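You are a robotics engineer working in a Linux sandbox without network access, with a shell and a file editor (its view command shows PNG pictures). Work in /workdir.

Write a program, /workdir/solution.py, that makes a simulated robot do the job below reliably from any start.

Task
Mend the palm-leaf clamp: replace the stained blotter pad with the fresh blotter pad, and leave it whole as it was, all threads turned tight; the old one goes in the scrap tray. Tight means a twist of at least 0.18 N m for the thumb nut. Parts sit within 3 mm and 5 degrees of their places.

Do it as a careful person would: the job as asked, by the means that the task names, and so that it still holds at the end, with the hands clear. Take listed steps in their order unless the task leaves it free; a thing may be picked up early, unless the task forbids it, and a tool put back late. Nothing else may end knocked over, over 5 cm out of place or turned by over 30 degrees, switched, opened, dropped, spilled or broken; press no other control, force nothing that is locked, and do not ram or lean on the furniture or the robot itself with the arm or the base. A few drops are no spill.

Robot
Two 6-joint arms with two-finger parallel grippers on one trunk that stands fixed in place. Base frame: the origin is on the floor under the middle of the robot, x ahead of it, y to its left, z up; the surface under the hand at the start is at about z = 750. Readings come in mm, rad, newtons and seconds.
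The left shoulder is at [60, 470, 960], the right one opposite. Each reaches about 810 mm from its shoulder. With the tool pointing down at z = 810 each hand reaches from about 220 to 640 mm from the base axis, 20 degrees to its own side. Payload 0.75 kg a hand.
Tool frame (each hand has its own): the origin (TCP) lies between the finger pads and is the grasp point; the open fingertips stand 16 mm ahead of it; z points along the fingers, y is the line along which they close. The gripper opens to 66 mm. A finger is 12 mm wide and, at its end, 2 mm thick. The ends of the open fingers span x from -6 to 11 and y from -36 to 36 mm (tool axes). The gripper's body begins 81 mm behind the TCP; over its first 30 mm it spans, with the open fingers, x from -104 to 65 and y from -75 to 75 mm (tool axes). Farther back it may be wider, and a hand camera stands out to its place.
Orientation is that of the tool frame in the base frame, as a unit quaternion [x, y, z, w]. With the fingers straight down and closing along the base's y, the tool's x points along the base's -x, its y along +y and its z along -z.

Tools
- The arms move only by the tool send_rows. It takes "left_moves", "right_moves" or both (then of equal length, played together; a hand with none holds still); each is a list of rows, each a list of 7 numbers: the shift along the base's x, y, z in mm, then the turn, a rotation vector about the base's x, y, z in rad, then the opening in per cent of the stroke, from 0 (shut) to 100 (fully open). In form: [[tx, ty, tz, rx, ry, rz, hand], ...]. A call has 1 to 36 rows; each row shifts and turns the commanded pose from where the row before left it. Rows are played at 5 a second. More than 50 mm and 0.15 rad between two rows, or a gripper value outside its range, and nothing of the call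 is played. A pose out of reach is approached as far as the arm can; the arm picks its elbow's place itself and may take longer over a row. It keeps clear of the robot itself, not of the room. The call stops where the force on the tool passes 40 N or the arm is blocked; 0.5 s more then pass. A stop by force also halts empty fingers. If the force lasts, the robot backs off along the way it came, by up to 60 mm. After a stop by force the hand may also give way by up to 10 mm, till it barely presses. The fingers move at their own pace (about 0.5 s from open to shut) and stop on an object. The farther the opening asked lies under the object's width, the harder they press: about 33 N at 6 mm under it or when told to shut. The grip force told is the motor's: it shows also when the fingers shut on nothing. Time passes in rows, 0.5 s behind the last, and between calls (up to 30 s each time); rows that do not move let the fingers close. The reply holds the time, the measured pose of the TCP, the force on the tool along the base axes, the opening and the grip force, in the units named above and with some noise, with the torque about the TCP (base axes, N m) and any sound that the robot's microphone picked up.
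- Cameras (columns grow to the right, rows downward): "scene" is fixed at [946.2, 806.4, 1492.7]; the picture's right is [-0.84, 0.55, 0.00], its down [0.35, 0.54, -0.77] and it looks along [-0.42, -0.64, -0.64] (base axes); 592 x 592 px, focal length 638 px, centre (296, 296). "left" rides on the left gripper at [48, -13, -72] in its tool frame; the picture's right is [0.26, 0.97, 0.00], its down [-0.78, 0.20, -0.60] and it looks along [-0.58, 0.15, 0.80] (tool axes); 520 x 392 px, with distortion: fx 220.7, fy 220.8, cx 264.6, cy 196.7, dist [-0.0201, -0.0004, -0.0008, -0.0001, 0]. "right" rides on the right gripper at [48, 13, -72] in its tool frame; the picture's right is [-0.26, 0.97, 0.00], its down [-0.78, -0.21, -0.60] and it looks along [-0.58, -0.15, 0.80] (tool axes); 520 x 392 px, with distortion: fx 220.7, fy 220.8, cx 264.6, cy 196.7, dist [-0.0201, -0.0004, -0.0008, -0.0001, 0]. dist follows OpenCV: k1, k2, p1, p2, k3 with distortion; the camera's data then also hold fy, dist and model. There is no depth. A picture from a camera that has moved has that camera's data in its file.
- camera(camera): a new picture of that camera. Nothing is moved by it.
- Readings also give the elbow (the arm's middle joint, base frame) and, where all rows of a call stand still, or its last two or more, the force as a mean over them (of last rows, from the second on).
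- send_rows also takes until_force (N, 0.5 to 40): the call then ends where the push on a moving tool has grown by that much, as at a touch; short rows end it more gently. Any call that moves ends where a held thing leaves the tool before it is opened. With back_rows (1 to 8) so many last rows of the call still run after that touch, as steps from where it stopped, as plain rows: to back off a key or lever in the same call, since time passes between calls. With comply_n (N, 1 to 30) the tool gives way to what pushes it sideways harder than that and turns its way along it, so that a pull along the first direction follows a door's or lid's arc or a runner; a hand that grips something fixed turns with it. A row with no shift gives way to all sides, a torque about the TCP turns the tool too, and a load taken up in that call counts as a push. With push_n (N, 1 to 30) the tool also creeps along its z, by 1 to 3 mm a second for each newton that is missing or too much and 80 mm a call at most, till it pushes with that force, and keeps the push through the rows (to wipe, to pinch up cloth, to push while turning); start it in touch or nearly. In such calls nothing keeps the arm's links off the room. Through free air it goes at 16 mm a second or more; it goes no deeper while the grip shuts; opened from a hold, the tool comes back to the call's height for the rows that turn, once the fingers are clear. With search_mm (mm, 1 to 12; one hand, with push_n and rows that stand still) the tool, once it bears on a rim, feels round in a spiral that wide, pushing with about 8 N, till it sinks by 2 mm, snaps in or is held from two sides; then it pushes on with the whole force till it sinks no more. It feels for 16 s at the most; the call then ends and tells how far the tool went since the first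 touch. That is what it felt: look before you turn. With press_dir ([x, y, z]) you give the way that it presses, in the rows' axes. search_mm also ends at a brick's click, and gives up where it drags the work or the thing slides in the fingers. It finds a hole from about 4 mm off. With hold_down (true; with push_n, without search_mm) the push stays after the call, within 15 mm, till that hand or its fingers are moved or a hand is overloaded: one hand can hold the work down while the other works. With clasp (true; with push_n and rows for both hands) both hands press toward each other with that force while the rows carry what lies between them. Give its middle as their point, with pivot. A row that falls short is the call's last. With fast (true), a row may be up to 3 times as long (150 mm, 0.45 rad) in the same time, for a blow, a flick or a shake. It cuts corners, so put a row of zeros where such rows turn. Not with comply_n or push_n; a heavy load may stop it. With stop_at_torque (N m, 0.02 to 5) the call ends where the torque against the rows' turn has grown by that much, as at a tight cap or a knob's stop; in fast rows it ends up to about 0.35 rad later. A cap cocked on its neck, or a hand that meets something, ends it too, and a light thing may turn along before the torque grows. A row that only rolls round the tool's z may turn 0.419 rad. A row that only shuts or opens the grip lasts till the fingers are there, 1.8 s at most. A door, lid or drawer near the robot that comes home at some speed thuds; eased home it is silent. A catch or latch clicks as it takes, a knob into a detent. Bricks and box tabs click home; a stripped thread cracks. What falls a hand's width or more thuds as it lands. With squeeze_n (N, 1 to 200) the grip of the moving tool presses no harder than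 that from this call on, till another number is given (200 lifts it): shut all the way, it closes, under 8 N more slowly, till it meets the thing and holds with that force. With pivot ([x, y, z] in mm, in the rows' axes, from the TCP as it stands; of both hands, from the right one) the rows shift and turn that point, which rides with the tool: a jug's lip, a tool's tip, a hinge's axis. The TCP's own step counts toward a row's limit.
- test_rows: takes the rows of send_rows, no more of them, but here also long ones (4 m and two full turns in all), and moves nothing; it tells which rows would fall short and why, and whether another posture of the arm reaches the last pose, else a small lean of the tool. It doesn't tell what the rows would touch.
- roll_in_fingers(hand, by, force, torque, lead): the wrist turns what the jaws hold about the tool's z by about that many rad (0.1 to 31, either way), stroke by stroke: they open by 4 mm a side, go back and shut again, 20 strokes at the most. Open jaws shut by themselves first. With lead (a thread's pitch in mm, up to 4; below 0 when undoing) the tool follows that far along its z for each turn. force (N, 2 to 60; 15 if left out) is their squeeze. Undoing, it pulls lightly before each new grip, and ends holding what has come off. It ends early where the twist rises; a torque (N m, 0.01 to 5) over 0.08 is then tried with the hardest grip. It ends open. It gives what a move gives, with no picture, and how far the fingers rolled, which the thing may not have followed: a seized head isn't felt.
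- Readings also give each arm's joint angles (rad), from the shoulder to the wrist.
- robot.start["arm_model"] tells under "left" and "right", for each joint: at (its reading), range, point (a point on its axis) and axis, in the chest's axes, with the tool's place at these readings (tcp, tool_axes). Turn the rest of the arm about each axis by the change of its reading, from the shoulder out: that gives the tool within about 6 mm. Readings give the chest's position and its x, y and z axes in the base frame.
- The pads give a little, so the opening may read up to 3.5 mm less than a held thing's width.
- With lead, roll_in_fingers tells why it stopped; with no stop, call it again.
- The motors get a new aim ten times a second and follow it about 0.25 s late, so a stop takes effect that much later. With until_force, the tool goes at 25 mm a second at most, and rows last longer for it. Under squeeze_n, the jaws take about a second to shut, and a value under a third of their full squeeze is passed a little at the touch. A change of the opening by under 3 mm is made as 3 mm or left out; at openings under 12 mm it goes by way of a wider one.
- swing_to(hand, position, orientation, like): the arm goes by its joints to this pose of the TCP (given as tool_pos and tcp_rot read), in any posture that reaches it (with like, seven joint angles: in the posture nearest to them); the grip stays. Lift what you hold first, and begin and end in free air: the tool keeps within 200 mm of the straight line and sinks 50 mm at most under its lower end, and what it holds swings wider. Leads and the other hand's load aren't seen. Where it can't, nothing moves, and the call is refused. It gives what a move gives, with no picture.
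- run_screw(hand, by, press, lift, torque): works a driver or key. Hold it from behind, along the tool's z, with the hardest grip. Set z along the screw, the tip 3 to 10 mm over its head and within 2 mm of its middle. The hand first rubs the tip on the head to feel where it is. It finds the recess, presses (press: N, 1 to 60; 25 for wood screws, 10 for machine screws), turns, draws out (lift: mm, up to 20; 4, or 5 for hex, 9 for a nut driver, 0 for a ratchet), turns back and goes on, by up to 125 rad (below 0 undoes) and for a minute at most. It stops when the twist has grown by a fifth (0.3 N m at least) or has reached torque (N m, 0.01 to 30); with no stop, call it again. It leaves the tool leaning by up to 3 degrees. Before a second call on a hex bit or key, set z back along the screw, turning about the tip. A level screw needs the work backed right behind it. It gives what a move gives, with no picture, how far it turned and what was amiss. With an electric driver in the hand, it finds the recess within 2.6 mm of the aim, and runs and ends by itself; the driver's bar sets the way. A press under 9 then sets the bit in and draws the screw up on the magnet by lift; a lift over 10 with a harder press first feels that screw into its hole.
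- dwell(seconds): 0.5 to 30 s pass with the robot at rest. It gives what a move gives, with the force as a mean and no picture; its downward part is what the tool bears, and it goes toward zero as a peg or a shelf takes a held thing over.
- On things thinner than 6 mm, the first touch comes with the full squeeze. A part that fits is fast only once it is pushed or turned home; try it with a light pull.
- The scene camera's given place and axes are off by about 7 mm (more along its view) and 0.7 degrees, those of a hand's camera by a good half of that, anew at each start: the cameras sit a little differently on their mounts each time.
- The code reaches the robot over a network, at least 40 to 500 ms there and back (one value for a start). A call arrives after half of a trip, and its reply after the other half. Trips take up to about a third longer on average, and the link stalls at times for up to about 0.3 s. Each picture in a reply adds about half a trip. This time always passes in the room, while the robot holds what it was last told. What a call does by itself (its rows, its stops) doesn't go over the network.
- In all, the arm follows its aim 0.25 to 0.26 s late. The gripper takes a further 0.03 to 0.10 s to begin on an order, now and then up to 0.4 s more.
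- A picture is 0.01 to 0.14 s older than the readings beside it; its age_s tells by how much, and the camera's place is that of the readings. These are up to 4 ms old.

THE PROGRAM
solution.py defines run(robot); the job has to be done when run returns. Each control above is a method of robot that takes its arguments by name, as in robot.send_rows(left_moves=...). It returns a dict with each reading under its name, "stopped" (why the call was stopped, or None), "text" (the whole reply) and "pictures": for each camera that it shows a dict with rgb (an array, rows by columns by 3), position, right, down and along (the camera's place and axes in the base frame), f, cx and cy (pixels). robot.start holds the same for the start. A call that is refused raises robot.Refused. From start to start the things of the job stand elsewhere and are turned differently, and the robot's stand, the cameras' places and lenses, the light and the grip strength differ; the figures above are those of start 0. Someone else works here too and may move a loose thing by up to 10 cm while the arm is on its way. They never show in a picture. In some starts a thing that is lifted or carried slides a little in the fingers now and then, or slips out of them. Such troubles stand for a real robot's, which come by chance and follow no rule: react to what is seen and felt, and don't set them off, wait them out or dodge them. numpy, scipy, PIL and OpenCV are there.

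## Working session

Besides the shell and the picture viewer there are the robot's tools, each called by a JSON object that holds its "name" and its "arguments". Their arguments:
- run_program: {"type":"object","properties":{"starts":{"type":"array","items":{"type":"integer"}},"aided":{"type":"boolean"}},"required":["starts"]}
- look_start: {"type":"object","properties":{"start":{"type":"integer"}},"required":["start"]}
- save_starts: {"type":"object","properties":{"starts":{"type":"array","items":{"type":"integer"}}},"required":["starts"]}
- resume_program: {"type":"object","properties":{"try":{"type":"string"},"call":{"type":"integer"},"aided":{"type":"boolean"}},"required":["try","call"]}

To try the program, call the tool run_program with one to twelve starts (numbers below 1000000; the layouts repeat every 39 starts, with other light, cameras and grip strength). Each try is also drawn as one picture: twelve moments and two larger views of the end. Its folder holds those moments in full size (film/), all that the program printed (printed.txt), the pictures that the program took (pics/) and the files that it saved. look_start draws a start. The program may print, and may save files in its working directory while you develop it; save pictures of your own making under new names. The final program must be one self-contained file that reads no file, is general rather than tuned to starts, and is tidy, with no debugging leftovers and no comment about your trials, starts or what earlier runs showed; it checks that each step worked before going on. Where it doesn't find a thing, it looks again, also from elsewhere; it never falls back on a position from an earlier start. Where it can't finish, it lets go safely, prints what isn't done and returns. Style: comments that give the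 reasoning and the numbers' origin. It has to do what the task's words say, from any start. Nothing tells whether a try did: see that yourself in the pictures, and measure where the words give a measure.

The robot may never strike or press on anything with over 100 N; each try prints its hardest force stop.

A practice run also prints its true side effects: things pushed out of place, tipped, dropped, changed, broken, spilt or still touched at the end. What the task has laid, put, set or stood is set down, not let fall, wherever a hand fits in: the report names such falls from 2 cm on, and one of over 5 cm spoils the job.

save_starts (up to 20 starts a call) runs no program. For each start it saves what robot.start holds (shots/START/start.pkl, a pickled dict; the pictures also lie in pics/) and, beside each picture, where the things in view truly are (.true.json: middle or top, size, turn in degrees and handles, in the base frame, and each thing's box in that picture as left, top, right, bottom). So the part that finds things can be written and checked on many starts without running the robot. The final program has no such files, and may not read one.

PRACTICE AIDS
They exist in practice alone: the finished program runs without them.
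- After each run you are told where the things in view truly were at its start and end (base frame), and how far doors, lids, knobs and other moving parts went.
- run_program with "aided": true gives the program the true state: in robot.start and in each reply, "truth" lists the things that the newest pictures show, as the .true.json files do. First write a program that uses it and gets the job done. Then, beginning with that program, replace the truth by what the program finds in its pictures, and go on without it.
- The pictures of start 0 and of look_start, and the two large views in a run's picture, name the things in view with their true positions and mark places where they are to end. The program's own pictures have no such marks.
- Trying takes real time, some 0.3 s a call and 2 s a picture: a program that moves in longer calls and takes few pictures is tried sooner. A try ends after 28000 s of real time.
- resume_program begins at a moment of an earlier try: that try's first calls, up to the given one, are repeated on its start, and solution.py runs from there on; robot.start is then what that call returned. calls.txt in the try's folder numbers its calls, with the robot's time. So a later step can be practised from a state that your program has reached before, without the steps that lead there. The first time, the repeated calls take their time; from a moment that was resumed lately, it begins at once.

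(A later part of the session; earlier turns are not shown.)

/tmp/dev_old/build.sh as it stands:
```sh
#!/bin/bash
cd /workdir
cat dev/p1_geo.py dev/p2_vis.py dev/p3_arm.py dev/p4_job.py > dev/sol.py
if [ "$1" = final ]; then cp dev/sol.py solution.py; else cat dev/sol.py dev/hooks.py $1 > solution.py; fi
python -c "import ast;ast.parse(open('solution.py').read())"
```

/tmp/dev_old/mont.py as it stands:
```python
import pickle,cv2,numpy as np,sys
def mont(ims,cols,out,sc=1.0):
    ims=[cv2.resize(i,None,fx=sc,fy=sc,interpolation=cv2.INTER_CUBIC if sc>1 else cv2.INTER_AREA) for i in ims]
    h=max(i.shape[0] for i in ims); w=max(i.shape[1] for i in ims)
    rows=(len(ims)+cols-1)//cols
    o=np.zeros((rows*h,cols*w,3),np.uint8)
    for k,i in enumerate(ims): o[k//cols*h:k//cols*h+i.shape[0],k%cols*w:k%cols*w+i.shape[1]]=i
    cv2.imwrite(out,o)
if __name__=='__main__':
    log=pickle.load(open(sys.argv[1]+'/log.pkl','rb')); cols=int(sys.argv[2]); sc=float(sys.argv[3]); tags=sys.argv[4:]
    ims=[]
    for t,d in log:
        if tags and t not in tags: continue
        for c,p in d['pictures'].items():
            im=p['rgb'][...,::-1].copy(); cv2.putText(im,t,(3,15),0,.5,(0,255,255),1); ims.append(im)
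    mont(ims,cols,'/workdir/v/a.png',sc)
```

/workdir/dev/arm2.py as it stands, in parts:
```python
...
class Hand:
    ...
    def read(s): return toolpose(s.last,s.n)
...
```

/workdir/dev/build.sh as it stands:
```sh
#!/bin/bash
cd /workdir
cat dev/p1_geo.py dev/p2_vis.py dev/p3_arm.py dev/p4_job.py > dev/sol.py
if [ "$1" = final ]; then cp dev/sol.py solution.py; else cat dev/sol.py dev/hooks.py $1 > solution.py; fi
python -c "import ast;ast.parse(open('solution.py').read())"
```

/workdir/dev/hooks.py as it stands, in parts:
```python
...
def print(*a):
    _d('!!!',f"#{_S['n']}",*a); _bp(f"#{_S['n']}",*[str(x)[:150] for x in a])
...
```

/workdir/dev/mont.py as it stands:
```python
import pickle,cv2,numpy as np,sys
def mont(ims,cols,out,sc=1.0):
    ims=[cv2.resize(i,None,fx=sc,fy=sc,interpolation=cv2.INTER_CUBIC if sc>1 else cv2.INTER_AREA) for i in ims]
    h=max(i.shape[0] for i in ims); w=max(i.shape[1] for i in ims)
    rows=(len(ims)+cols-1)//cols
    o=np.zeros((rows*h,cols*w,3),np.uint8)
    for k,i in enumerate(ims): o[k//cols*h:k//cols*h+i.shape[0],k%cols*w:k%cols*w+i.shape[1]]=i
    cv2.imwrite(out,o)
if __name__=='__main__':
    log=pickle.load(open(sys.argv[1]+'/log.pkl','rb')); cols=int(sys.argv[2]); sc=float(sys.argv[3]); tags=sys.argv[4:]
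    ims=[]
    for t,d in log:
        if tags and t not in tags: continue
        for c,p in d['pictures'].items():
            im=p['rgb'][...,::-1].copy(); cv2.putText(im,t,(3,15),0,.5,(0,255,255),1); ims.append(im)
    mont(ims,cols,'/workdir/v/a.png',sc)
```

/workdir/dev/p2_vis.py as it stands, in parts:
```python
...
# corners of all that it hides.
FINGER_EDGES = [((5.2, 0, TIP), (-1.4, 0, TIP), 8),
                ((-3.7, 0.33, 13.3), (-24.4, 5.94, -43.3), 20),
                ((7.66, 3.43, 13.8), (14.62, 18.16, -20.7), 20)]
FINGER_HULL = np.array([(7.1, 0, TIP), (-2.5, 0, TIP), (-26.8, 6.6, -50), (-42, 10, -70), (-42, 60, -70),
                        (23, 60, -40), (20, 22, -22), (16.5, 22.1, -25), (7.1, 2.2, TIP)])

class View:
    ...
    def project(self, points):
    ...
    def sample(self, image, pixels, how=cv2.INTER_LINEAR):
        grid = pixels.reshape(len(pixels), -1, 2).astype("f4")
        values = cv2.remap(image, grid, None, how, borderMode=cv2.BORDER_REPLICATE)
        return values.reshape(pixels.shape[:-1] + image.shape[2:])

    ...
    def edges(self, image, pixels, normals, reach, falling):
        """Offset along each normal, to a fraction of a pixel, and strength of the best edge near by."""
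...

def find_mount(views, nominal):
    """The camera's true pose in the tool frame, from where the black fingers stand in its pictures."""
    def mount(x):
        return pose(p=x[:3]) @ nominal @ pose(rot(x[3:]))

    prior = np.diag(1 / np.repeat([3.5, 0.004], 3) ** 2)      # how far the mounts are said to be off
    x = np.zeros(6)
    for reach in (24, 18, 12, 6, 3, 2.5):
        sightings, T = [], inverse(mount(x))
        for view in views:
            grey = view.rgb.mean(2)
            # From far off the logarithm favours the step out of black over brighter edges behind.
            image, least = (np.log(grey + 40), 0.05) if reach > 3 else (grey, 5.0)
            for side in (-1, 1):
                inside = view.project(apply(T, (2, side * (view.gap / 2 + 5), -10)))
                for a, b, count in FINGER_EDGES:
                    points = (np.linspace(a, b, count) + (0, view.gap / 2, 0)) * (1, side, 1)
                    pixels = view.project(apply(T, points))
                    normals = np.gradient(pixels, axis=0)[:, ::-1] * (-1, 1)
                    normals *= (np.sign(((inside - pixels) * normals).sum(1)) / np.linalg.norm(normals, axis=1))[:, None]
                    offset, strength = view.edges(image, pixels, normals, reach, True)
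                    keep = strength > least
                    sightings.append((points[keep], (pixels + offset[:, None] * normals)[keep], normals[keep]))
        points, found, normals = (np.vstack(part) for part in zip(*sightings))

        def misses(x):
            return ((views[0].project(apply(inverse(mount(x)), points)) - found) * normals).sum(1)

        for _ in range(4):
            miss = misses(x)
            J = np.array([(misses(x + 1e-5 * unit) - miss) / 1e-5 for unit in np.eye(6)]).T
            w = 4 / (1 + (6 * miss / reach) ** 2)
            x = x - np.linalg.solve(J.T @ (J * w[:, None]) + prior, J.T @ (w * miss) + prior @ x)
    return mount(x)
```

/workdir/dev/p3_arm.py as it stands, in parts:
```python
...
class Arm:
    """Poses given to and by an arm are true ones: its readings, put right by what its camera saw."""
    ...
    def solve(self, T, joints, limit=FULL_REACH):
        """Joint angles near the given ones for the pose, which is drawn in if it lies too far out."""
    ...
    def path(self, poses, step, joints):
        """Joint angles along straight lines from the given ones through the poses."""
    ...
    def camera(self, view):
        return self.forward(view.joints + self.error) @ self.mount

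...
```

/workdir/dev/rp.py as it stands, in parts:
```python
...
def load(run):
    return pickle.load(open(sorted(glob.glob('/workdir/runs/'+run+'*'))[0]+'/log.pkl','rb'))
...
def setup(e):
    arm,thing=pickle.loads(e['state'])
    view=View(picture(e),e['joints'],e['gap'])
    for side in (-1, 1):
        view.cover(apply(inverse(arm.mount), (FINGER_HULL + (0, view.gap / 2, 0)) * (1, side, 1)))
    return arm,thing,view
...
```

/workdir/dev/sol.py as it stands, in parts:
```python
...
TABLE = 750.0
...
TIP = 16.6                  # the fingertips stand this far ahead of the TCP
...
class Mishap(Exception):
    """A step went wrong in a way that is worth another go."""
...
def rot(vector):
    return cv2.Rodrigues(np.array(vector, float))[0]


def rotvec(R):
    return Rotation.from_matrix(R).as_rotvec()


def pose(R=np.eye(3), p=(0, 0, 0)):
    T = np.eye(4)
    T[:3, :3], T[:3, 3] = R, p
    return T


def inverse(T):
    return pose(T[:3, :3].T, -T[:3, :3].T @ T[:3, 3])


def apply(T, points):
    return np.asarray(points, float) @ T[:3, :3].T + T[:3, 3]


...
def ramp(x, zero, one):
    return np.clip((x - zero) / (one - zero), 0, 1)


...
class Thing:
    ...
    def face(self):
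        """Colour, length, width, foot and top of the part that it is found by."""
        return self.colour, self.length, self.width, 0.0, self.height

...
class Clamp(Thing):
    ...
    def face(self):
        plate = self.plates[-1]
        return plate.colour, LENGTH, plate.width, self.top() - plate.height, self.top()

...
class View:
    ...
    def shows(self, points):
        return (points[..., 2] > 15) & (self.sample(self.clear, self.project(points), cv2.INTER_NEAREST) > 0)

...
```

View /workdir/v/a.png

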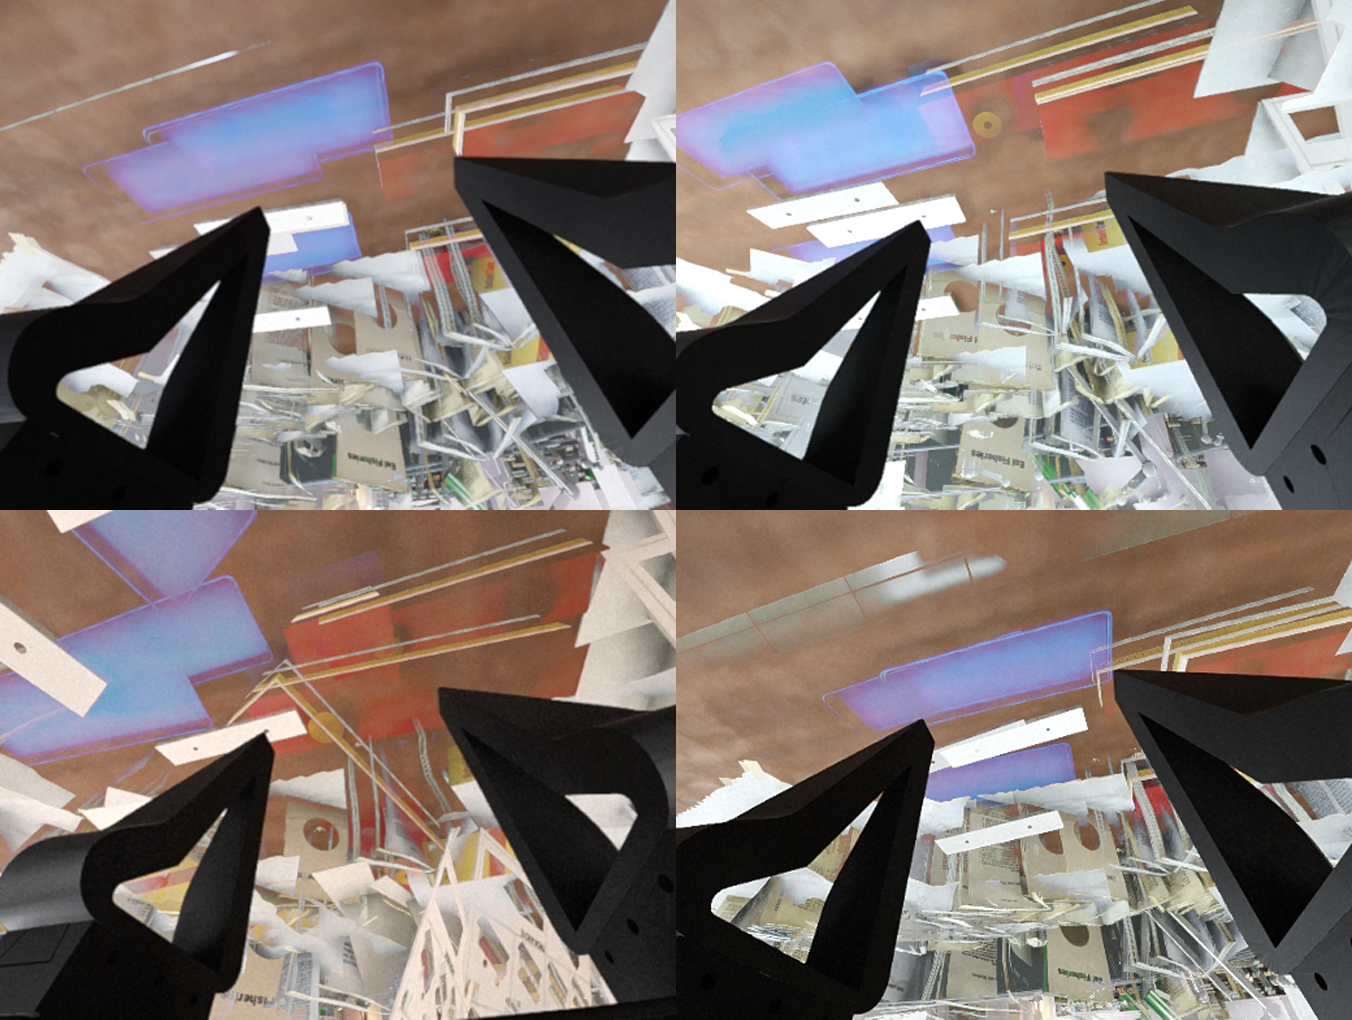

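```bash
cd /workdir && python - <<'E'
p=open('dev/p2_vis.py').read()
p=p.replace('''FINGER_EDGES = [((5.2, 0, TIP), (-1.4, 0, TIP), 8),
                ((-3.7, 0.33, 13.3), (-24.4, 5.94, -43.3), 20),
                ((7.66, 3.43, 13.8), (14.62, 18.16, -20.7), 20)]
FINGER_HULL = np.array([(7.1, 0, TIP), (-2.5, 0, TIP), (-26.8, 6.6, -50), (-42, 10, -70), (-42, 60, -70),
                        (23, 60, -40), (20, 22, -22), (16.5, 22.1, -25), (7.1, 2.2, TIP)])''','''FINGER_EDGES = [((6.4, 0, TIP), (-0.2, 0, TIP), 8),
                ((-2.5, 0.33, 13.3), (-23.2, 5.94, -43.3), 20),
                ((8.86, 3.43, 13.8), (15.82, 18.16, -20.7), 20)]
FINGER_HULL = np.array([(8.3, 0, TIP), (-1.3, 0, TIP), (-25.6, 6.6, -50), (-41, 10, -70), (-41, 60, -70),
                        (24, 60, -40), (21, 22, -22), (17.7, 22.1, -25), (8.3, 2.2, TIP)])''')
i=p.index('def find_mount')
p=p[:i]+'''def find_mount(views, nominal):
    """The camera's true pose in the tool frame, from where the fingers stand in its pictures.
    Nothing else is black in all of them."""
    view, grey = views[0], np.max([view.rgb.mean(2) for view in views], 0)
    points, normals = [], []
    for side in (-1, 1):
        inside = view.project(apply(inverse(nominal), (2, side * (view.gap / 2 + 5), -10)))
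        for a, b, count in FINGER_EDGES:
            points.append((np.linspace(a, b, count) + (0, view.gap / 2, 0)) * (1, side, 1))
            pixels = view.project(apply(inverse(nominal), points[-1]))
            across = np.gradient(pixels, axis=0)[:, ::-1] * (-1, 1)
            normals.append(across * (np.sign(((inside - pixels) * across).sum(1)) / np.linalg.norm(across, axis=1))[:, None])
    points, normals = np.vstack(points), np.vstack(normals)

    def mount(x):
        return pose(p=x[:3]) @ nominal @ pose(rot(x[3:]))

    # Of all shifts, begin with the one that has black 4 pixels inside the edges and light outside.
    shifts = np.stack(np.meshgrid(*[np.arange(-14, 15, 2.0)] * 3), -1).reshape(-1, 3)
    pixels, light = view.project(apply(inverse(nominal), points - shifts[:, None])), ramp(grey, 45, 90).astype("f4")
    score = (view.sample(light, pixels - 4 * normals) - view.sample(light, pixels + 4 * normals)).mean(1)
    x = np.r_[shifts[score.argmax()], np.zeros(3)]
    prior = np.diag(1 / np.repeat([3.5, 0.004], 3) ** 2)      # how far the mounts are said to be off
    for reach in (6, 3, 2.5):
        pixels = view.project(apply(inverse(mount(x)), points))
        offset, strength = view.edges(grey, pixels, normals, reach, True)
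        found = pixels + offset[:, None] * normals

        def misses(x):
            return ((view.project(apply(inverse(mount(x)), points)) - found) * normals).sum(1)

        for _ in range(4):
            miss = misses(x)
            J = np.array([(misses(x + 1e-5 * unit) - miss) / 1e-5 for unit in np.eye(6)]).T
            w = 8 * (strength > 5) / (1 + (6 * miss / reach) ** 2)
            x = x - np.linalg.solve(J.T @ (J * w[:, None]) + prior, J.T @ (w * miss) + prior @ x)
    if np.mean((np.abs(miss) < 1) & (strength > 5)) < 0.8:
        raise Mishap("the fingers aren't made out in the pictures")
    return mount(x)
'''
open('dev/p2_vis.py','w').write(p)
E
dev/build.sh; cat > /tmp/fm.py <<'E'
import sys; sys.path.insert(0,'/workdir/dev')
from rp import *
import time
for s in (0,1,2,11,14,16,22,30):
    log=pickle.load(open(f'/workdir/runs/025_start{s}/log.pkl','rb'))
    for name in('left','right'):
        vs=[setup(e) for e in log[:30]]; a=[a for a,t,v in vs if a.name==name][0]; vs=[v for a,t,v in vs if a.name==name and v.gap>65]
        o=[]
        for sub in(vs[:4],vs[-4:],vs[:2]):
            try:
                M=find_mount(sub,a.given_mount); o+=[(M-a.given_mount)[:3,3].round(1),np.degrees(rotvec(a.given_mount[:3,:3].T@M[:3,:3])).round(1)]
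            except Mishap: o+=['FAIL']
        print(s,name[0],len(vs),(a.mount-a.given_mount)[:3,3].round(1),*o)
E
python /tmp/fm.py
```

```text
0 l 7 [-5.   0.7  5.2] [-3.7  0.8  5.1] [ 0.1  0.1 -0. ] [-3.8  0.6  5.2] [ 0.1  0.2 -0.1] [-3.8  0.7  5.1] [ 0.1  0.1 -0.1]
0 r 5 [ 0.9  3.1 -3.8] [ 2.   2.9 -3.8] [0.1 0.2 0. ] [ 2.   3.  -3.8] [0.  0.2 0. ] [ 2.   2.9 -3.8] [0.1 0.2 0. ]
1 l 9 [-2.4 -7.3  0. ] [-1.3 -7.2  0. ] [0.2 0.1 0.2] [-1.3 -7.3  0. ] [0.2 0.1 0.2] [-1.3 -7.3  0. ] [0.2 0.1 0.2]
1 r 5 [  1.1   1.1 -17.5] [-5.7 -5.7 -2.7] [ 0.  -0.2 -0.1] [-5.7 -5.7 -2.7] [ 0.  -0.2 -0.1] [-5.7 -5.7 -2.8] [ 0.  -0.2 -0.1]
2 l 7 [-5.9 -3.   0.5] [-4.8 -3.1  0.5] [ 0.1 -0.   0.2] [-4.8 -3.1  0.5] [0.1 0.  0.2] [-4.8 -3.1  0.6] [0.1 0.  0.2]
2 r 5 [-2.1  0.1 -2.5] [-0.9  0.  -2.5] [-0.1 -0.   0.1] [-0.9  0.  -2.5] [-0.1 -0.   0.1] [-0.9  0.  -2.5] [-0.1 -0.   0.1]
11 l 9 [ 2.  -0.1 -2. ] [ 3.2 -0.1 -2.1] [ 0.5 -0.1 -0.3] [ 3.1 -0.2 -2. ] [ 0.6 -0.  -0.2] [ 3.3 -0.1 -2. ] [ 0.5 -0.2 -0.3]
11 r 5 [-4.9 -0.2 -2.2] [-3.7 -0.4 -2.2] [-0.2  0.3  0.2] [-3.7 -0.4 -2.2] [-0.2  0.3  0.2] [-3.6 -0.3 -2.1] [-0.2  0.3  0.2]
14 l 8 [ 0.8 -1.4 -3.9] [ 2.1 -1.3 -3.9] [ 0.3 -0.2 -0. ] [ 2.  -1.5 -3.8] [ 0.3 -0.2 -0. ] [ 2.1 -1.4 -3.9] [ 0.3 -0.2 -0.1]
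14 r 5 [-3.5 -0.3 -4.7] [-2.3 -0.3 -4.6] [0.1 0.1 0. ] [-2.3 -0.4 -4.6] [0.1 0.1 0. ] [-2.3 -0.3 -4.7] [0.1 0.1 0. ]
16 l 8 [-4.5  1.5 -2.5] [-3.3  1.5 -2.6] [-0.1  0.5  0.6] [-3.3  1.5 -2.6] [-0.1  0.5  0.6] [-3.3  1.5 -2.6] [-0.   0.5  0.6]
16 r 6 [-1.9  3.9 -2.1] [-0.8  4.  -2. ] [-0.  -0.4  0.1] [-0.8  4.1 -2. ] [ 0.  -0.4  0.1] [-0.7  3.9 -2. ] [-0.  -0.4  0.1]
22 l 7 [ 0.7 -6.  -5.3] [ 2.  -5.8 -5.4] [0.2 0.1 0.2] [ 2.  -5.8 -5.5] [0.2 0.  0.2] [ 1.9 -5.8 -5.4] [0.2 0.1 0.2]
22 r 5 [ 4.8 -2.1 -7.6] [ 5.8 -2.1 -7.8] [ 0.3 -0.1  0.5] [ 5.9 -2.1 -7.8] [ 0.3 -0.1  0.5] [ 6.  -2.2 -7.8] [ 0.2 -0.1  0.5]
30 l 7 [ 3.1 -2.2 -3.4] [ 4.5 -2.1 -3.5] [-0.1 -0.2  0.1] [ 4.4 -2.2 -3.5] [-0.1 -0.1  0.1] [ 4.4 -2.2 -3.5] [-0.1 -0.1  0.1]
30 r 5 [-0.2 -0.2 -1.1] [ 0.9  0.1 -1. ] [-0.1 -0.6 -0.2] [ 0.9  0.1 -1. ] [-0.1 -0.6 -0.2] [ 0.9  0.1 -1. ] [-0.1 -0.6 -0.2]
```

```bash
cd /workdir && cat > /tmp/fm.py <<'E'
import sys; sys.path.insert(0,'/workdir/dev')
from rp import *
class R: pass
X=[];bad=0
for s in range(39):
    r=R(); r.start=pickle.load(open(f'/workdir/shots/{s}/start.pkl','rb'))
    for n in('left','right'):
        a=Arm(r,n)
        try: M=find_mount([a.view(r.start['pictures'][n])],a.given_mount)
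        except Mishap: bad+=1; continue
        X.append(np.r_[(M-a.given_mount)[:3,3],np.degrees(rotvec(a.given_mount[:3,:3].T@M[:3,:3]))])
X=np.array(X); print(bad,len(X),X.mean(0),X.std(0),np.abs(X).max(0))
E
python /tmp/fm.py; grep -n "" runs/025_start11/dbg.txt | sed -n '/#63[0-9] /,/#655 /p' | cut -c1-230 | head -40;  grep -n "" runs/025_start16/dbg.txt | sed -n '/#26[0-9] /,/#300 /p' | cut -c1-230 | head -70
```

```text
1 77 [-0.65  0.18 -0.11  0.03  0.07  0.04] [3.63 2.99 4.29 0.19 0.28 0.27] [10.18  7.27 11.03  0.5   1.15  1.13]
629:     #630 sweep [-0.8 -1.1  0.8] [-0.3  0.1  1.1] F [-1.8, -0.7, 1.1] Mz 0.19 gap 25.1
630:     #631 sweep [-1.7 -1.2  0.7] [-0.2  0.2  2.1] F [-4.2, 0.2, -0.1] Mz 0.35 gap 25.1
631:     #632 sweep [-1.8 -1.1  0.7] [-0.1  0.2  2.3] F [-5.6, 1.8, -0.2] Mz 0.38 gap 25.1
632:  #635 see l left nut   [(60, 1.0, 0)] OK [509.3 225.5 837.8] 89.2 true [508.0, 231.0, 845.0] 125.0 0 err [ 1.47  0.01 -0.18 -1.79 -1.39  0.8 ] 0.0s
633:     #636 move l [510. 224. 905.] miss [ 0.6  1.1 -1.8] [ 0.2 -0.1  0.2] F [1.8, -0.8, -4.9] r 532
634:=== #637 t=1025.8 STEP screw the right nut tight
635:#637 t=1025.8 start_thread ['left', 'right nut']
636:#637 t=1025.8 sight_posts ['left']
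637:     #638 move l [508.  95. 901.] miss [-0.4  1.6 -1.9] [ 0.4 -0.1  0. ] F [-11.9, 9.6, -1.4] r 588
638:  #639 see l clamp   [(400, 0.77, 0)] OK [509.6 161.6 750. ] 89.9 true [509.0, 166.0, 797.0] -89.0 0 err [ 1.47  0.09 -0.15 -1.7  -1.38  0.84] 1.0s
639:     posts [-1.   0.6  0. ] [509.  160.6] 89.87
640:     #640 move l [508.  95. 870.] miss [-0.2 -1.7  1.7] [-0.4  0.1 -0.3] F [1.4, -0.5, 2.8] r 581
641:  #641 see l clamp   [(320, 0.63, 0), (320, 0.63, 0)] FAIL [509.  160.6 750. ] 89.9 true [509.0, 166.0, 797.0] -89.0 0 err [ 1.47  0.09 -0.15 -1.7  -1.38  0.84] 1.8s
642:  #642 see l clamp   [(314, 0.63, 0), (313, 0.63, 0)] FAIL [509.  160.6 750. ] 89.9 true [509.0, 166.0, 797.0] -89.0 0 err [ 1.47  0.09 -0.15 -1.7  -1.38  0.84] 1.9s
643:  #643 see l clamp   [(306, 0.61, 0), (307, 0.61, 20), (308, 0.61, 19), (306, 0.61, 0)] FAIL [509.  160.6 750. ] 89.9 true [509.0, 166.0, 797.0] -89.0 0 err [ 1.47  0.09 -0.15 -1.7  -1.38  0.84] 3.6s
644:!!! #643 Trying again: the clamp isn't where it was.
645:#643 t=1034.7 recover []
646:#643 t=1034.7 empty_hands []
647:     #646 move l [507.  94. 930.] miss [-0.1  0.6 -1.3] [-0.1  0.1 -0. ] F [-12.5, 10.5, -3.3] r 595
648:#646 t=1046.3 find_again ['clamp']
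649:  #647 see l clamp   [(408, 0.84, 0)] OK [508.7 161.7 750. ] 89.9 true [509.0, 166.0, 797.0] -89.0 0 err [ 1.48  0.08 -0.16 -1.7  -1.38  0.85] 1.1s
650:   TRUTH [('blotter pad', [508.0, 166.0, 770.0], -89.0, 0), ('dark leaf bundle', [508.0, 166.0, 781.0], -89.0, 0), ('fresh blotter pad', [509.0, 167.0, 793.0], -89.0, 0), ('pale leaf bundle', [508.0, 167.0, 804.0], -89.0, 0), 
651:#647 t=1046.3 start_thread ['left', 'right nut']
652:#647 t=1046.3 sight_posts ['left']
653:     #648 move l [508.  97. 900.] miss [ 1.  -0.1  5.2] [-0.2 -0.2 -0.3] F [12.5, -9.2, 0.2] r 588
654:  #649 see l clamp   [(386, 0.83, 0)] OK [509.2 161.4 750. ] 89.9 true [509.0, 166.0, 797.0] -89.0 0 err [ 1.47  0.07 -0.16 -1.68 -1.4   0.87] 0.9s
655:     posts [-0.6  0.5  0. ] [508.7 160.8] 89.87
656:     #650 move l [508.  96. 870.] miss [0.5 1.  0.1] [ 0.1 -0.2 -0.1] F [1.4, -1.0, 3.5] r 582
657:  #651 see l clamp   [(326, 0.6, 0), (326, 0.6, 0)] FAIL [508.7 160.8 750. ] 89.9 true [509.0, 166.0, 797.0] -89.0 0 err [ 1.47  0.07 -0.16 -1.68 -1.4   0.87] 1.8s
658:  #652 see l clamp   [(308, 0.6, 0), (308, 0.6, 0)] FAIL [508.7 160.8 750. ] 89.9 true [509.0, 166.0, 797.0] -89.0 0 err [ 1.47  0.07 -0.16 -1.68 -1.4   0.87] 1.7s
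659:  #653 see l clamp   [(303, 0.65, 0), (298, 0.59, 20), (297, 0.58, 20), (302, 0.65, 0)] FAIL [508.7 160.8 750. ] 89.9 true [509.0, 166.0, 797.0] -89.0 0 err [ 1.47  0.07 -0.16 -1.68 -1.4   0.87] 3.7s
660:!!! #653 Trying again: the clamp isn't where it was.
661:#653 t=1051.8 recover []
662:#653 t=1051.8 empty_hands []
663:     #656 move l [508.  97. 928.] miss [ 0.6  0.4 -1.2] [ 0.2 -0.  -0.2] F [-14.2, 10.4, -2.1] r 595
664:#656 t=1063.3 find_again ['clamp']
665:  #657 see l clamp   [(428, 0.85, 0)] OK [508.8 160.9 750. ] 90.0 true [509.0, 166.0, 797.0] -89.0 0 err [ 1.47  0.07 -0.17 -1.67 -1.41  0.88] 1.1s
666:   TRUTH [('blotter pad', [508.0, 166.0, 770.0], -89.0, 0), ('dark leaf bundle', [508.0, 166.0, 781.0], -89.0, 0), ('fresh blotter pad', [509.0, 167.0, 793.0], -89.0, 0), ('pale leaf bundle', [508.0, 167.0, 804.0], -89.0, 0), 
667:#657 t=1063.3 start_thread ['left', 'right nut']
668:#657 t=1063.3 sight_posts ['left']
244:  #260 hold pale bundle [(115, 1.0, 0)] OK gap 49.1 moved [0.  0.  0.1] [ 0.1 -0.1  0. ] at [254.  224.6 810.3] tilt [-0.5  0.7] true [249.0, 227.0, 811.0] -89.0 1
245:     #261 down l [251. 250. 810.] miss [-0.3  0.5  0.2] [-0.2  0.2  0.1] F [-0.7, 0.7, -2.1] r 293
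246:     #262 down* l [251. 250. 796.] miss [ 1.1 -1.   1.5] [ 0. -0. -0.] F [2.6, -1.1, 9.1] r 291
247:     #265 move l [252. 249. 843.] miss [-0.8  0.9  1.3] [-0.2 -0.1  0. ] F [0.2, 0.3, -5.6] r 302
248:  #266 see l pale bundle   [(126, 1.0, 0)] OK [251.6 229.6 776. ] 90.3 true [246.0, 231.0, 782.0] -90.0 0 err [-0.2   0.35 -0.66  0.7  -0.7  -0.07] 0.1s
249:=== #266 t=414.3 STEP put the stained pad into the scrap tray
250:#266 t=414.3 take_plate ['right', 'stained pad']
251:     #267 move l [230. 330. 990.] miss [0.  0.9 2. ] [ 0.1 -0.2 -0.1] F [3.8, -5.5, 1.5] r 318
252:     #268 move r [414.  -4. 864.] miss [ 1.1 -1.4  1. ] [-0.1 -0.4  0.5] F [2.2, 3.0, 2.9] r 594
253:  #269 see r clamp   [(104, 0.49, 17), (106, 0.49, 17)] FAIL [414.1  16.3 750. ] 90.2 true [410.0, 18.0, 797.0] -90.0 0 err [ 2.15  0.83 -1.49 -6.4   0.06  0.96] 0.8s
254:  #270 see r clamp   [(107, 0.47, 17), (112, 0.41, 24), (98, 0.45, 19), (108, 0.47, 17)] FAIL [414.1  16.3 750. ] 90.2 true [410.0, 18.0, 797.0] -90.0 0 err [ 2.15  0.83 -1.49 -6.4   0.06  0.96] 1.8s
255:!!! #270 Trying again: the clamp isn't where it was.
256:#270 t=423.3 recover []
257:#270 t=423.3 empty_hands []
258:     #273 move r [409. -14. 919.] miss [ 0.3 -0.4 -5.5] [-0.3  0.3  0.1] F [10.5, 11.6, -1.3] r 595
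259:#273 t=429.8 find_again ['clamp']
260:  #274 see r clamp   [(163, 0.66, 0), (133, 0.46, 23), (140, 0.79, 1)] OK [409.9 -53.  750. ] 90.9 true [410.0, 18.0, 797.0] -90.0 0 err [ 2.12  0.88 -1.46 -6.33  0.13  0.96] 1.4s
261:   TRUTH [('blotter pad', [409.0, 18.0, 770.0], -89.0, 0), ('dark leaf bundle', [409.0, 18.0, 781.0], -89.0, 0), ('fresh blotter pad', [527.0, -382.0, 755.0], -93.0, 0), ('pale leaf bundle', [246.0, 231.0, 782.0], -90.0, 0), (
262:#274 t=429.8 take_plate ['right', 'stained pad']
263:     #275 move r [410. -73. 864.] miss [-0.2  1.6  0.8] [0.  0.1 0.2] F [2.5, 1.6, 3.1] r 539
264:  #276 see r clamp   [(177, 0.66, 0), (177, 0.66, 0)] FAIL [409.9 -53.  750. ] 90.9 true [410.0, 18.0, 797.0] -90.0 0 err [ 2.12  0.88 -1.46 -6.33  0.13  0.96] 0.8s
265:  #277 see r clamp   [(159, 0.53, 0), (127, 0.68, 4), (127, 0.68, 0)] FAIL [409.9 -53.  750. ] 90.9 true [410.0, 18.0, 797.0] -90.0 0 err [ 2.12  0.88 -1.46 -6.33  0.13  0.96] 1.2s
266:!!! #277 Trying again: the clamp isn't where it was.
267:#277 t=433.2 recover []
268:#277 t=433.2 empty_hands []
269:     #280 move r [410. -72. 923.] miss [-0.1 -0.6 -5.4] [-0.5  0.5  0.1] F [0.9, 1.4, -5.6] r 554
270:#280 t=439.3 find_again ['clamp']
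271:  #281 see r clamp   [(181, 0.72, 5), (184, 0.73, 4)] OK [410.2 -52.1 750. ] 90.7 true [410.0, 18.0, 797.0] -90.0 0 err [ 2.07  0.86 -1.39 -6.3   0.17  0.95] 1.0s
272:   TRUTH [('blotter pad', [409.0, 18.0, 770.0], -89.0, 0), ('dark leaf bundle', [409.0, 18.0, 781.0], -89.0, 0), ('fresh blotter pad', [527.0, -382.0, 755.0], -93.0, 0), ('pale leaf bundle', [246.0, 231.0, 782.0], -90.0, 0), (
273:#281 t=439.3 take_plate ['right', 'stained pad']
274:     #282 move r [410. -72. 864.] miss [2.5 0.8 3.1] [ 0.1 -0.2  0.3] F [2.7, 1.5, 3.2] r 540
275:  #283 see r clamp   [(166, 0.67, 0), (167, 0.68, 0)] FAIL [410.2 -52.1 750. ] 90.7 true [410.0, 18.0, 797.0] -90.0 0 err [ 2.07  0.86 -1.39 -6.3   0.17  0.95] 0.9s
276:  #284 see r clamp   [(166, 0.6, 4), (167, 0.6, 6), (165, 0.64, 0)] FAIL [410.2 -52.1 750. ] 90.7 true [410.0, 18.0, 797.0] -90.0 0 err [ 2.07  0.86 -1.39 -6.3   0.17  0.95] 1.4s
277:!!! #284 Trying again: the clamp isn't where it was.
278:#284 t=441.9 recover []
279:#284 t=441.9 empty_hands []
280:     #287 move r [413. -72. 925.] miss [-0.1 -1.1 -2.9] [-0.2 -0.1  0.2] F [0.6, 0.8, -4.9] r 557
281:#287 t=448.1 find_again ['clamp']
282:  #288 see r clamp   [(190, 0.75, 5)] OK [409.3 -49.4 750. ] 90.7 true [410.0, 18.0, 797.0] -90.0 0 err [ 2.12  0.89 -1.43 -6.25  0.21  0.96] 0.6s
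283:   TRUTH [('blotter pad', [409.0, 18.0, 770.0], -89.0, 0), ('dark leaf bundle', [409.0, 18.0, 781.0], -89.0, 0), ('fresh blotter pad', [527.0, -382.0, 755.0], -93.0, 0), ('pale leaf bundle', [246.0, 231.0, 782.0], -90.0, 0), (
284:#288 t=448.1 take_plate ['right', 'stained pad']
285:     #289 move r [410. -69. 864.] miss [2.6 0.4 1.6] [ 0.1 -0.2  0. ] F [2.0, 2.1, 3.5] r 541
286:  #290 see r clamp   [(173, 0.62, 0), (173, 0.61, 0)] FAIL [409.3 -49.4 750. ] 90.7 true [410.0, 18.0, 797.0] -90.0 0 err [ 2.12  0.89 -1.43 -6.25  0.21  0.96] 0.9s
287:  #291 see r clamp   [(173, 0.62, 4), (173, 0.67, 4), (173, 0.62, 0)] FAIL [409.3 -49.4 750. ] 90.7 true [410.0, 18.0, 797.0] -90.0 0 err [ 2.12  0.89 -1.43 -6.25  0.21  0.96] 1.4s
288:!!! #291 Trying again: the clamp isn't where it was.
289:#291 t=450.2 recover []
290:#291 t=450.2 empty_hands []
291:     #294 move r [412. -69. 924.] miss [ 0.   0.2 -2.2] [-0.1  0.2 -0.2] F [0.9, 0.0, -5.7] r 557
292:#294 t=456.4 find_again ['clamp']
293:  #295 see r clamp   [(178, 0.45, 0), (178, 0.69, 4), (178, 0.68, 0)] FAIL [409.3 -49.4 750. ] 90.7 true [410.0, 18.0, 797.0] -90.0 0 err [ 2.12  0.89 -1.43 -6.25  0.21  0.96] 1.5s
294:#295 t=456.4 search ['clamp']
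295:     #296 move r [ 330.  -20. 1040.] miss [ 0.1 -0.8  2.2] [0.4 0.1 0.1] F [-6.2, -13.2, -5.6] r 569
296:  #297 see r clamp   [(461, 0.97, 0)] OK [409.7  12.4 750. ] 90.8 true [410.0, 18.0, 797.0] -90.0 0 err [ 2.11  0.88 -1.48 -6.22  0.18  0.99] 0.2s
297:   TRUTH [('blotter pad', [409.0, 18.0, 770.0], -89.0, 0), ('dark leaf bundle', [409.0, 18.0, 781.0], -89.0, 0), ('fresh blotter pad', [527.0, -382.0, 755.0], -93.0, 0), ('pale leaf bundle', [246.0, 231.0, 782.0], -90.0, 0), (
298:#297 t=463.3 take_plate ['right', 'stained pad']
299:     #298 move r [410.  -8. 864.] miss [ 2.3  0.6 -3.5] [-0.4  0.4  0.2] F [5.6, 6.5, 2.7] r 589
300:  #299 see r clamp   [(193, 0.9, 0)] OK [408.3  14.5 750. ] 90.8 true [410.0, 18.0, 797.0] -90.0 0 err [ 2.1   0.83 -1.47 -6.16  0.17  0.97] 0.4s
301:     #300 down r [409.  -5. 819.] miss [-0.1 -0.2  0.3] [ 0.2 -0.2  0.3] F [6.2, 7.5, 0.6] r 583
```

```bash
cd /workdir && python dev/rp.py 025_start11 2 1.4 641c 651c; cp v/a.png v/b.png;  python dev/rp.py 025_start16 2 1.4 269c 274c
```

```text
641 locate clamp False [(320, 0.63), (318, 0.63)] [509.  160.6 750. ] 89.9
651 locate clamp False [(333, 0.63), (332, 0.62)] [508.7 160.8 750. ] 89.9
269 locate clamp False [(103, 0.47), (106, 0.49)] [414.1  16.3 750. ] 90.2
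274 locate clamp True [(163, 0.66), (133, 0.46), (140, 0.79)] [409.9 -53.  750. ] 90.9
   posts [-0.    0.6   0.53] [409.34 -52.98]
```

View /workdir/v/b.png

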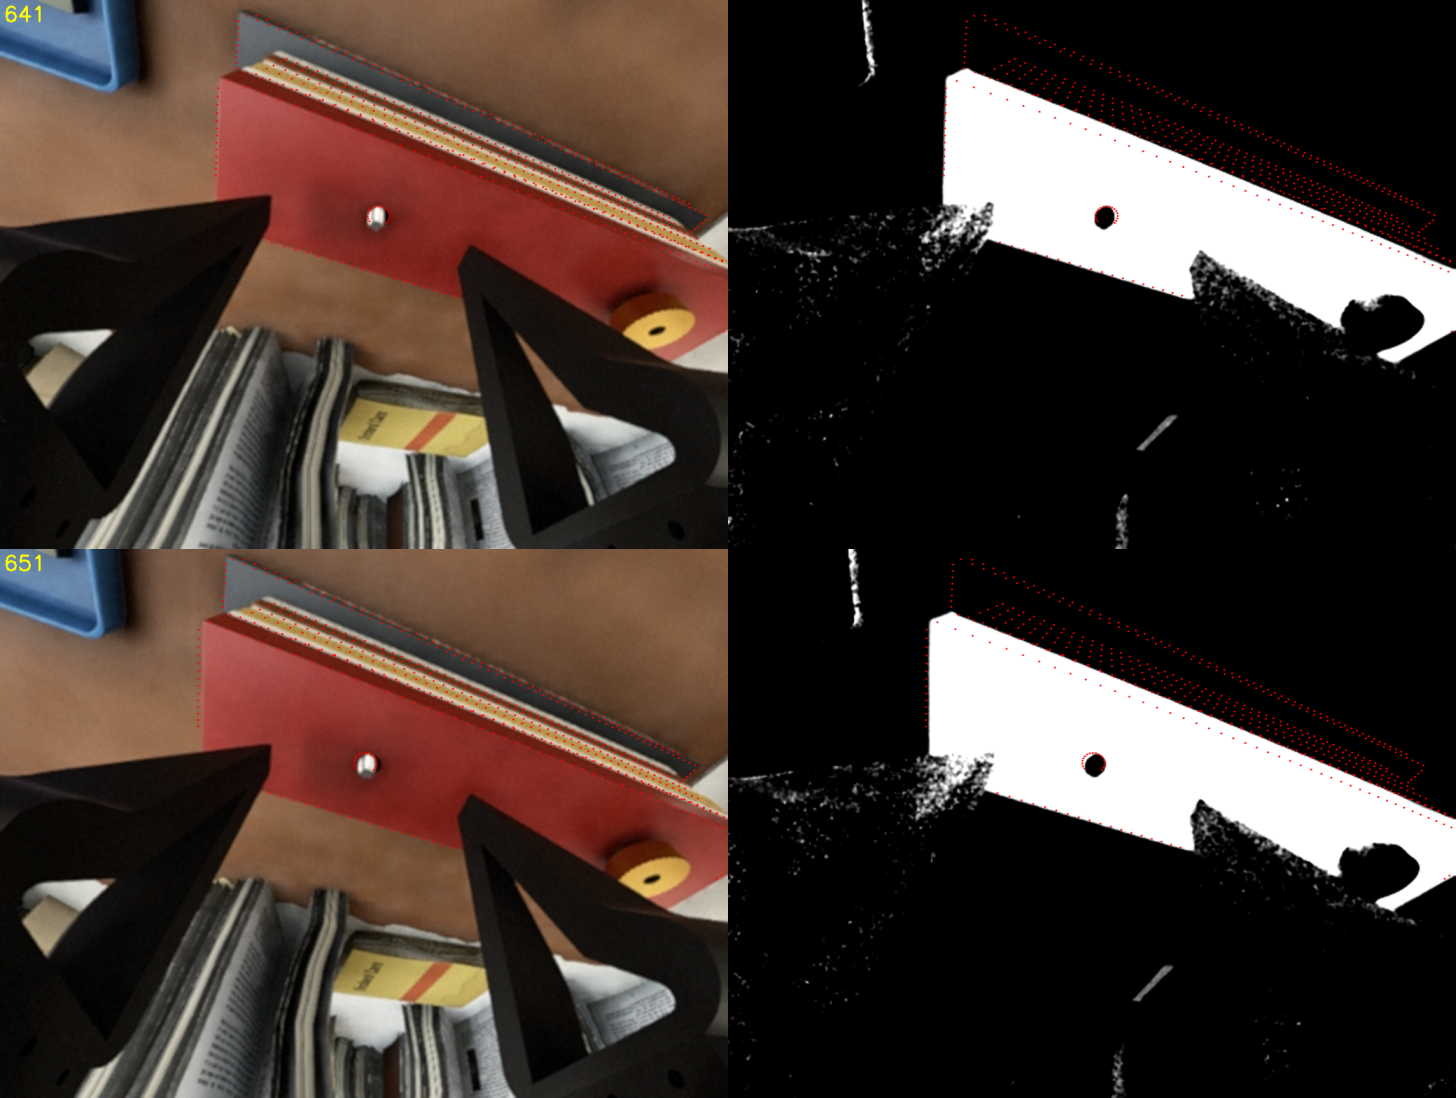

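View /workdir/v/a.png

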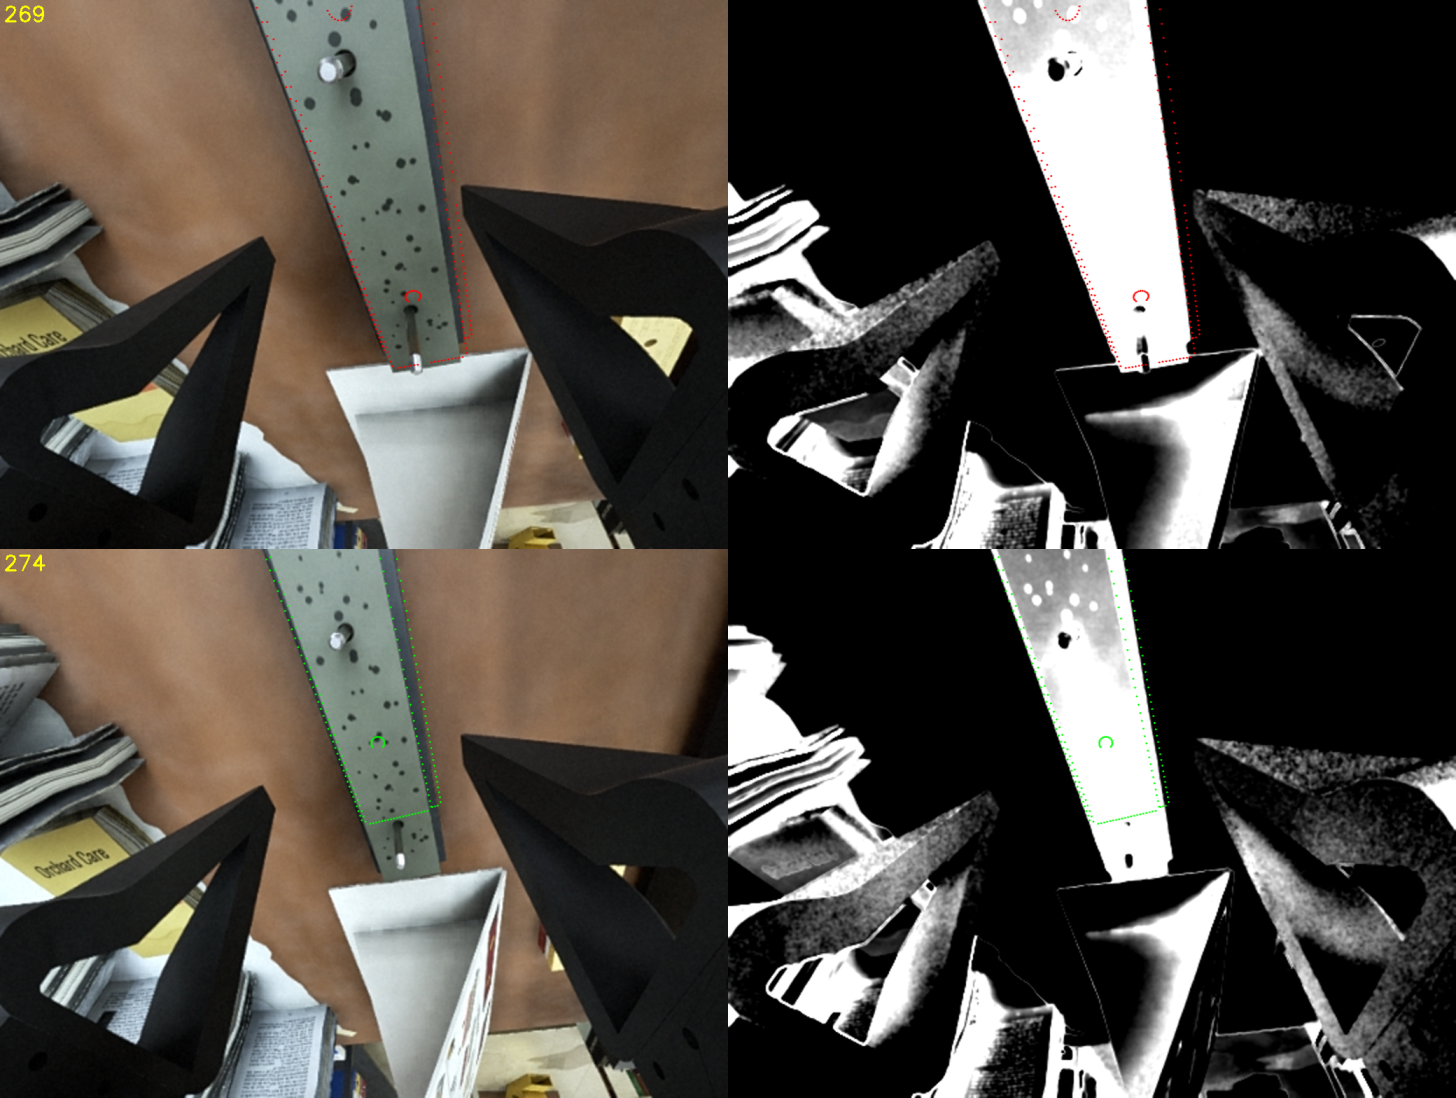

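```bash
cd /workdir && cat > /tmp/col.py <<'E'
import sys; sys.path.insert(0,'/workdir/dev')
from rp import *
import collections
D=collections.defaultdict(list)
for run in ['025_start%d'%s for s in(0,1,2,11,14,16,22,30)]:
    log=pickle.load(open(f'/workdir/runs/{run}/log.pkl','rb')); cnt=collections.Counter()
    for e in log:
        if e['kind']!='locate' or not e['ok']: continue
        arm,thing=pickle.loads(e['state']); key=(arm.name,thing.face()[0],thing.name=='clamp')
        cnt[key]+=1
        if cnt[key]>3 or thing.askew: continue
        arm,thing,view=setup(e); T=inverse(arm.camera(view))@e['pose']; col,L,W,f,top=thing.face()
        def med(pts,T=T):
            p=apply(T,pts); p=p[view.shows(p)]
            if len(p)<10: return None
            v=np.array([view.sample(l,view.project(p)) for l in view.logs]); return np.median(v,1)
        g=np.array([(x,y,0) for x in np.linspace(-.4,.4,15) for y in np.linspace(-.3,.3,5)])
        k=run[9:]+arm.name[0]
        if 'nut' in thing.name: m=med(np.array([(9*np.cos(a),9*np.sin(a),16) for a in range(20)]))
        else: m=med(g*(L,W,0)+(0,0,top if col!='blue' else 4))
        if m is not None: D[(k,('nut' if 'nut' in thing.name else col))].append(m)
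        w=med(np.array([(x,y,TABLE) for x in np.linspace(220,300,8) for y in np.linspace(-150,100,8)]),inverse(arm.camera(view)))
        if w is not None and thing.name=='clamp' and len(thing.plates)==6: D[(k,'table')].append(w)
        if thing.name=='clamp':
            eye=inverse(T)[:3,3]
            if abs(eye[1])>40:
                m=med(np.array([(x,np.sign(eye[1])*31,15) for x in np.linspace(-130,130,30)]))
                if m is not None: D[(k,'bed')].append(m)
for c in('table','green','bed','white','yellow','nut','wood','red','blue'):
    print(c,'  (r+b, r-b, v)')
    print('   ','  '.join(f"{k}:{np.mean(v,0)[0]+np.mean(v,0)[1]:.2f},{np.mean(v,0)[0]-np.mean(v,0)[1]:.2f},{np.mean(v,0)[2]:.1f}" for (k,cc),v in D.items() if cc==c))
E
python /tmp/col.py
```

```text
table   (r+b, r-b, v)
    0l:0.02,0.37,4.6  0r:-0.00,0.46,4.6  1l:0.05,0.33,4.6  1r:0.07,0.45,4.7  2l:0.02,0.54,4.8  2r:0.01,0.56,4.5  11l:0.03,0.56,4.7  11r:0.03,0.51,4.6  14l:0.03,0.39,4.8  14r:0.03,0.45,4.8  16l:0.04,0.36,4.7  16r:0.01,0.42,4.7  22r:0.04,0.61,4.5  22l:0.03,0.38,4.6
green   (r+b, r-b, v)
    1l:-0.10,-0.11,4.8  1r:-0.15,0.00,4.6  2l:-0.14,0.07,4.8  2r:-0.20,0.12,4.4  11l:-0.13,0.08,4.8  11r:-0.18,0.07,4.6  16r:-0.19,-0.02,4.8  30l:-0.13,-0.03,4.7  30r:-0.18,-0.03,4.5
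bed   (r+b, r-b, v)
    0l:-0.02,-0.12,4.1  0r:-0.05,-0.16,4.0  1l:0.02,-0.25,4.2  1r:0.05,0.20,4.6  2l:-0.02,-0.01,4.3  2r:-0.01,0.28,4.1  11l:-0.03,0.32,4.2  11r:-0.01,0.14,4.2  14l:0.00,-0.00,4.4  14r:0.01,0.05,4.2  16l:-0.02,-0.19,4.4  16r:0.24,0.18,4.4  22l:0.01,0.15,4.3  22r:0.02,0.23,3.9  30l:-0.02,-0.02,4.1  30r:0.03,0.47,4.0
white   (r+b, r-b, v)
    0r:-0.02,-0.02,5.5  1r:0.01,-0.01,5.5  1l:-0.00,-0.07,5.4  2r:-0.03,0.03,5.2  2l:-0.02,0.05,5.5  11r:-0.02,-0.01,5.4  11l:-0.03,0.07,5.5  14r:-0.00,-0.03,5.5  16r:-0.02,-0.04,5.5  16l:-0.03,-0.05,5.4  22r:0.01,0.10,5.5  30r:-0.00,-0.02,5.5  30l:-0.02,0.01,5.4
yellow   (r+b, r-b, v)
    1l:-0.24,0.33,5.2  2l:-0.31,0.52,5.2  11l:-0.29,0.51,5.2  16l:-0.26,0.34,5.2  30l:-0.27,0.43,5.1
nut   (r+b, r-b, v)
    0l:-0.68,1.07,4.5  1l:-0.62,0.92,4.8  2l:-0.65,1.11,4.8  11l:-0.64,1.15,4.8  14l:-0.65,0.99,4.7  16l:-0.66,0.97,4.8  16r:-0.74,1.21,4.2  22l:-0.65,0.96,4.7  22r:-0.76,1.42,3.9  30l:-0.65,1.06,4.7
wood   (r+b, r-b, v)
    2l:-0.00,0.70,4.9  11l:0.00,0.69,4.9  16l:-0.06,0.57,4.9  30l:0.01,0.58,4.8
red   (r+b, r-b, v)
    0l:0.79,0.89,4.4  0r:0.82,1.00,4.4  1l:0.76,0.73,4.5  1r:0.90,1.00,4.5  2l:0.64,0.80,4.7  2r:0.72,0.99,4.3  11l:0.54,0.74,4.7  14l:0.76,0.85,4.6  14r:0.80,0.94,4.6  16l:0.58,0.57,4.8  16r:0.56,0.79,4.6  22l:0.73,0.83,4.4  22r:0.83,1.14,4.3  30l:0.61,0.65,4.6  30r:0.84,0.97,4.3
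blue   (r+b, r-b, v)
    0r:-0.16,-0.61,5.1  1r:-0.14,-0.70,5.1  2r:-0.19,-0.47,4.7  11r:-0.17,-0.53,4.8  14r:-0.16,-0.59,5.1  16r:-0.20,-0.53,5.0  22r:-0.10,-0.48,5.1  30r:-0.16,-0.58,4.8
```

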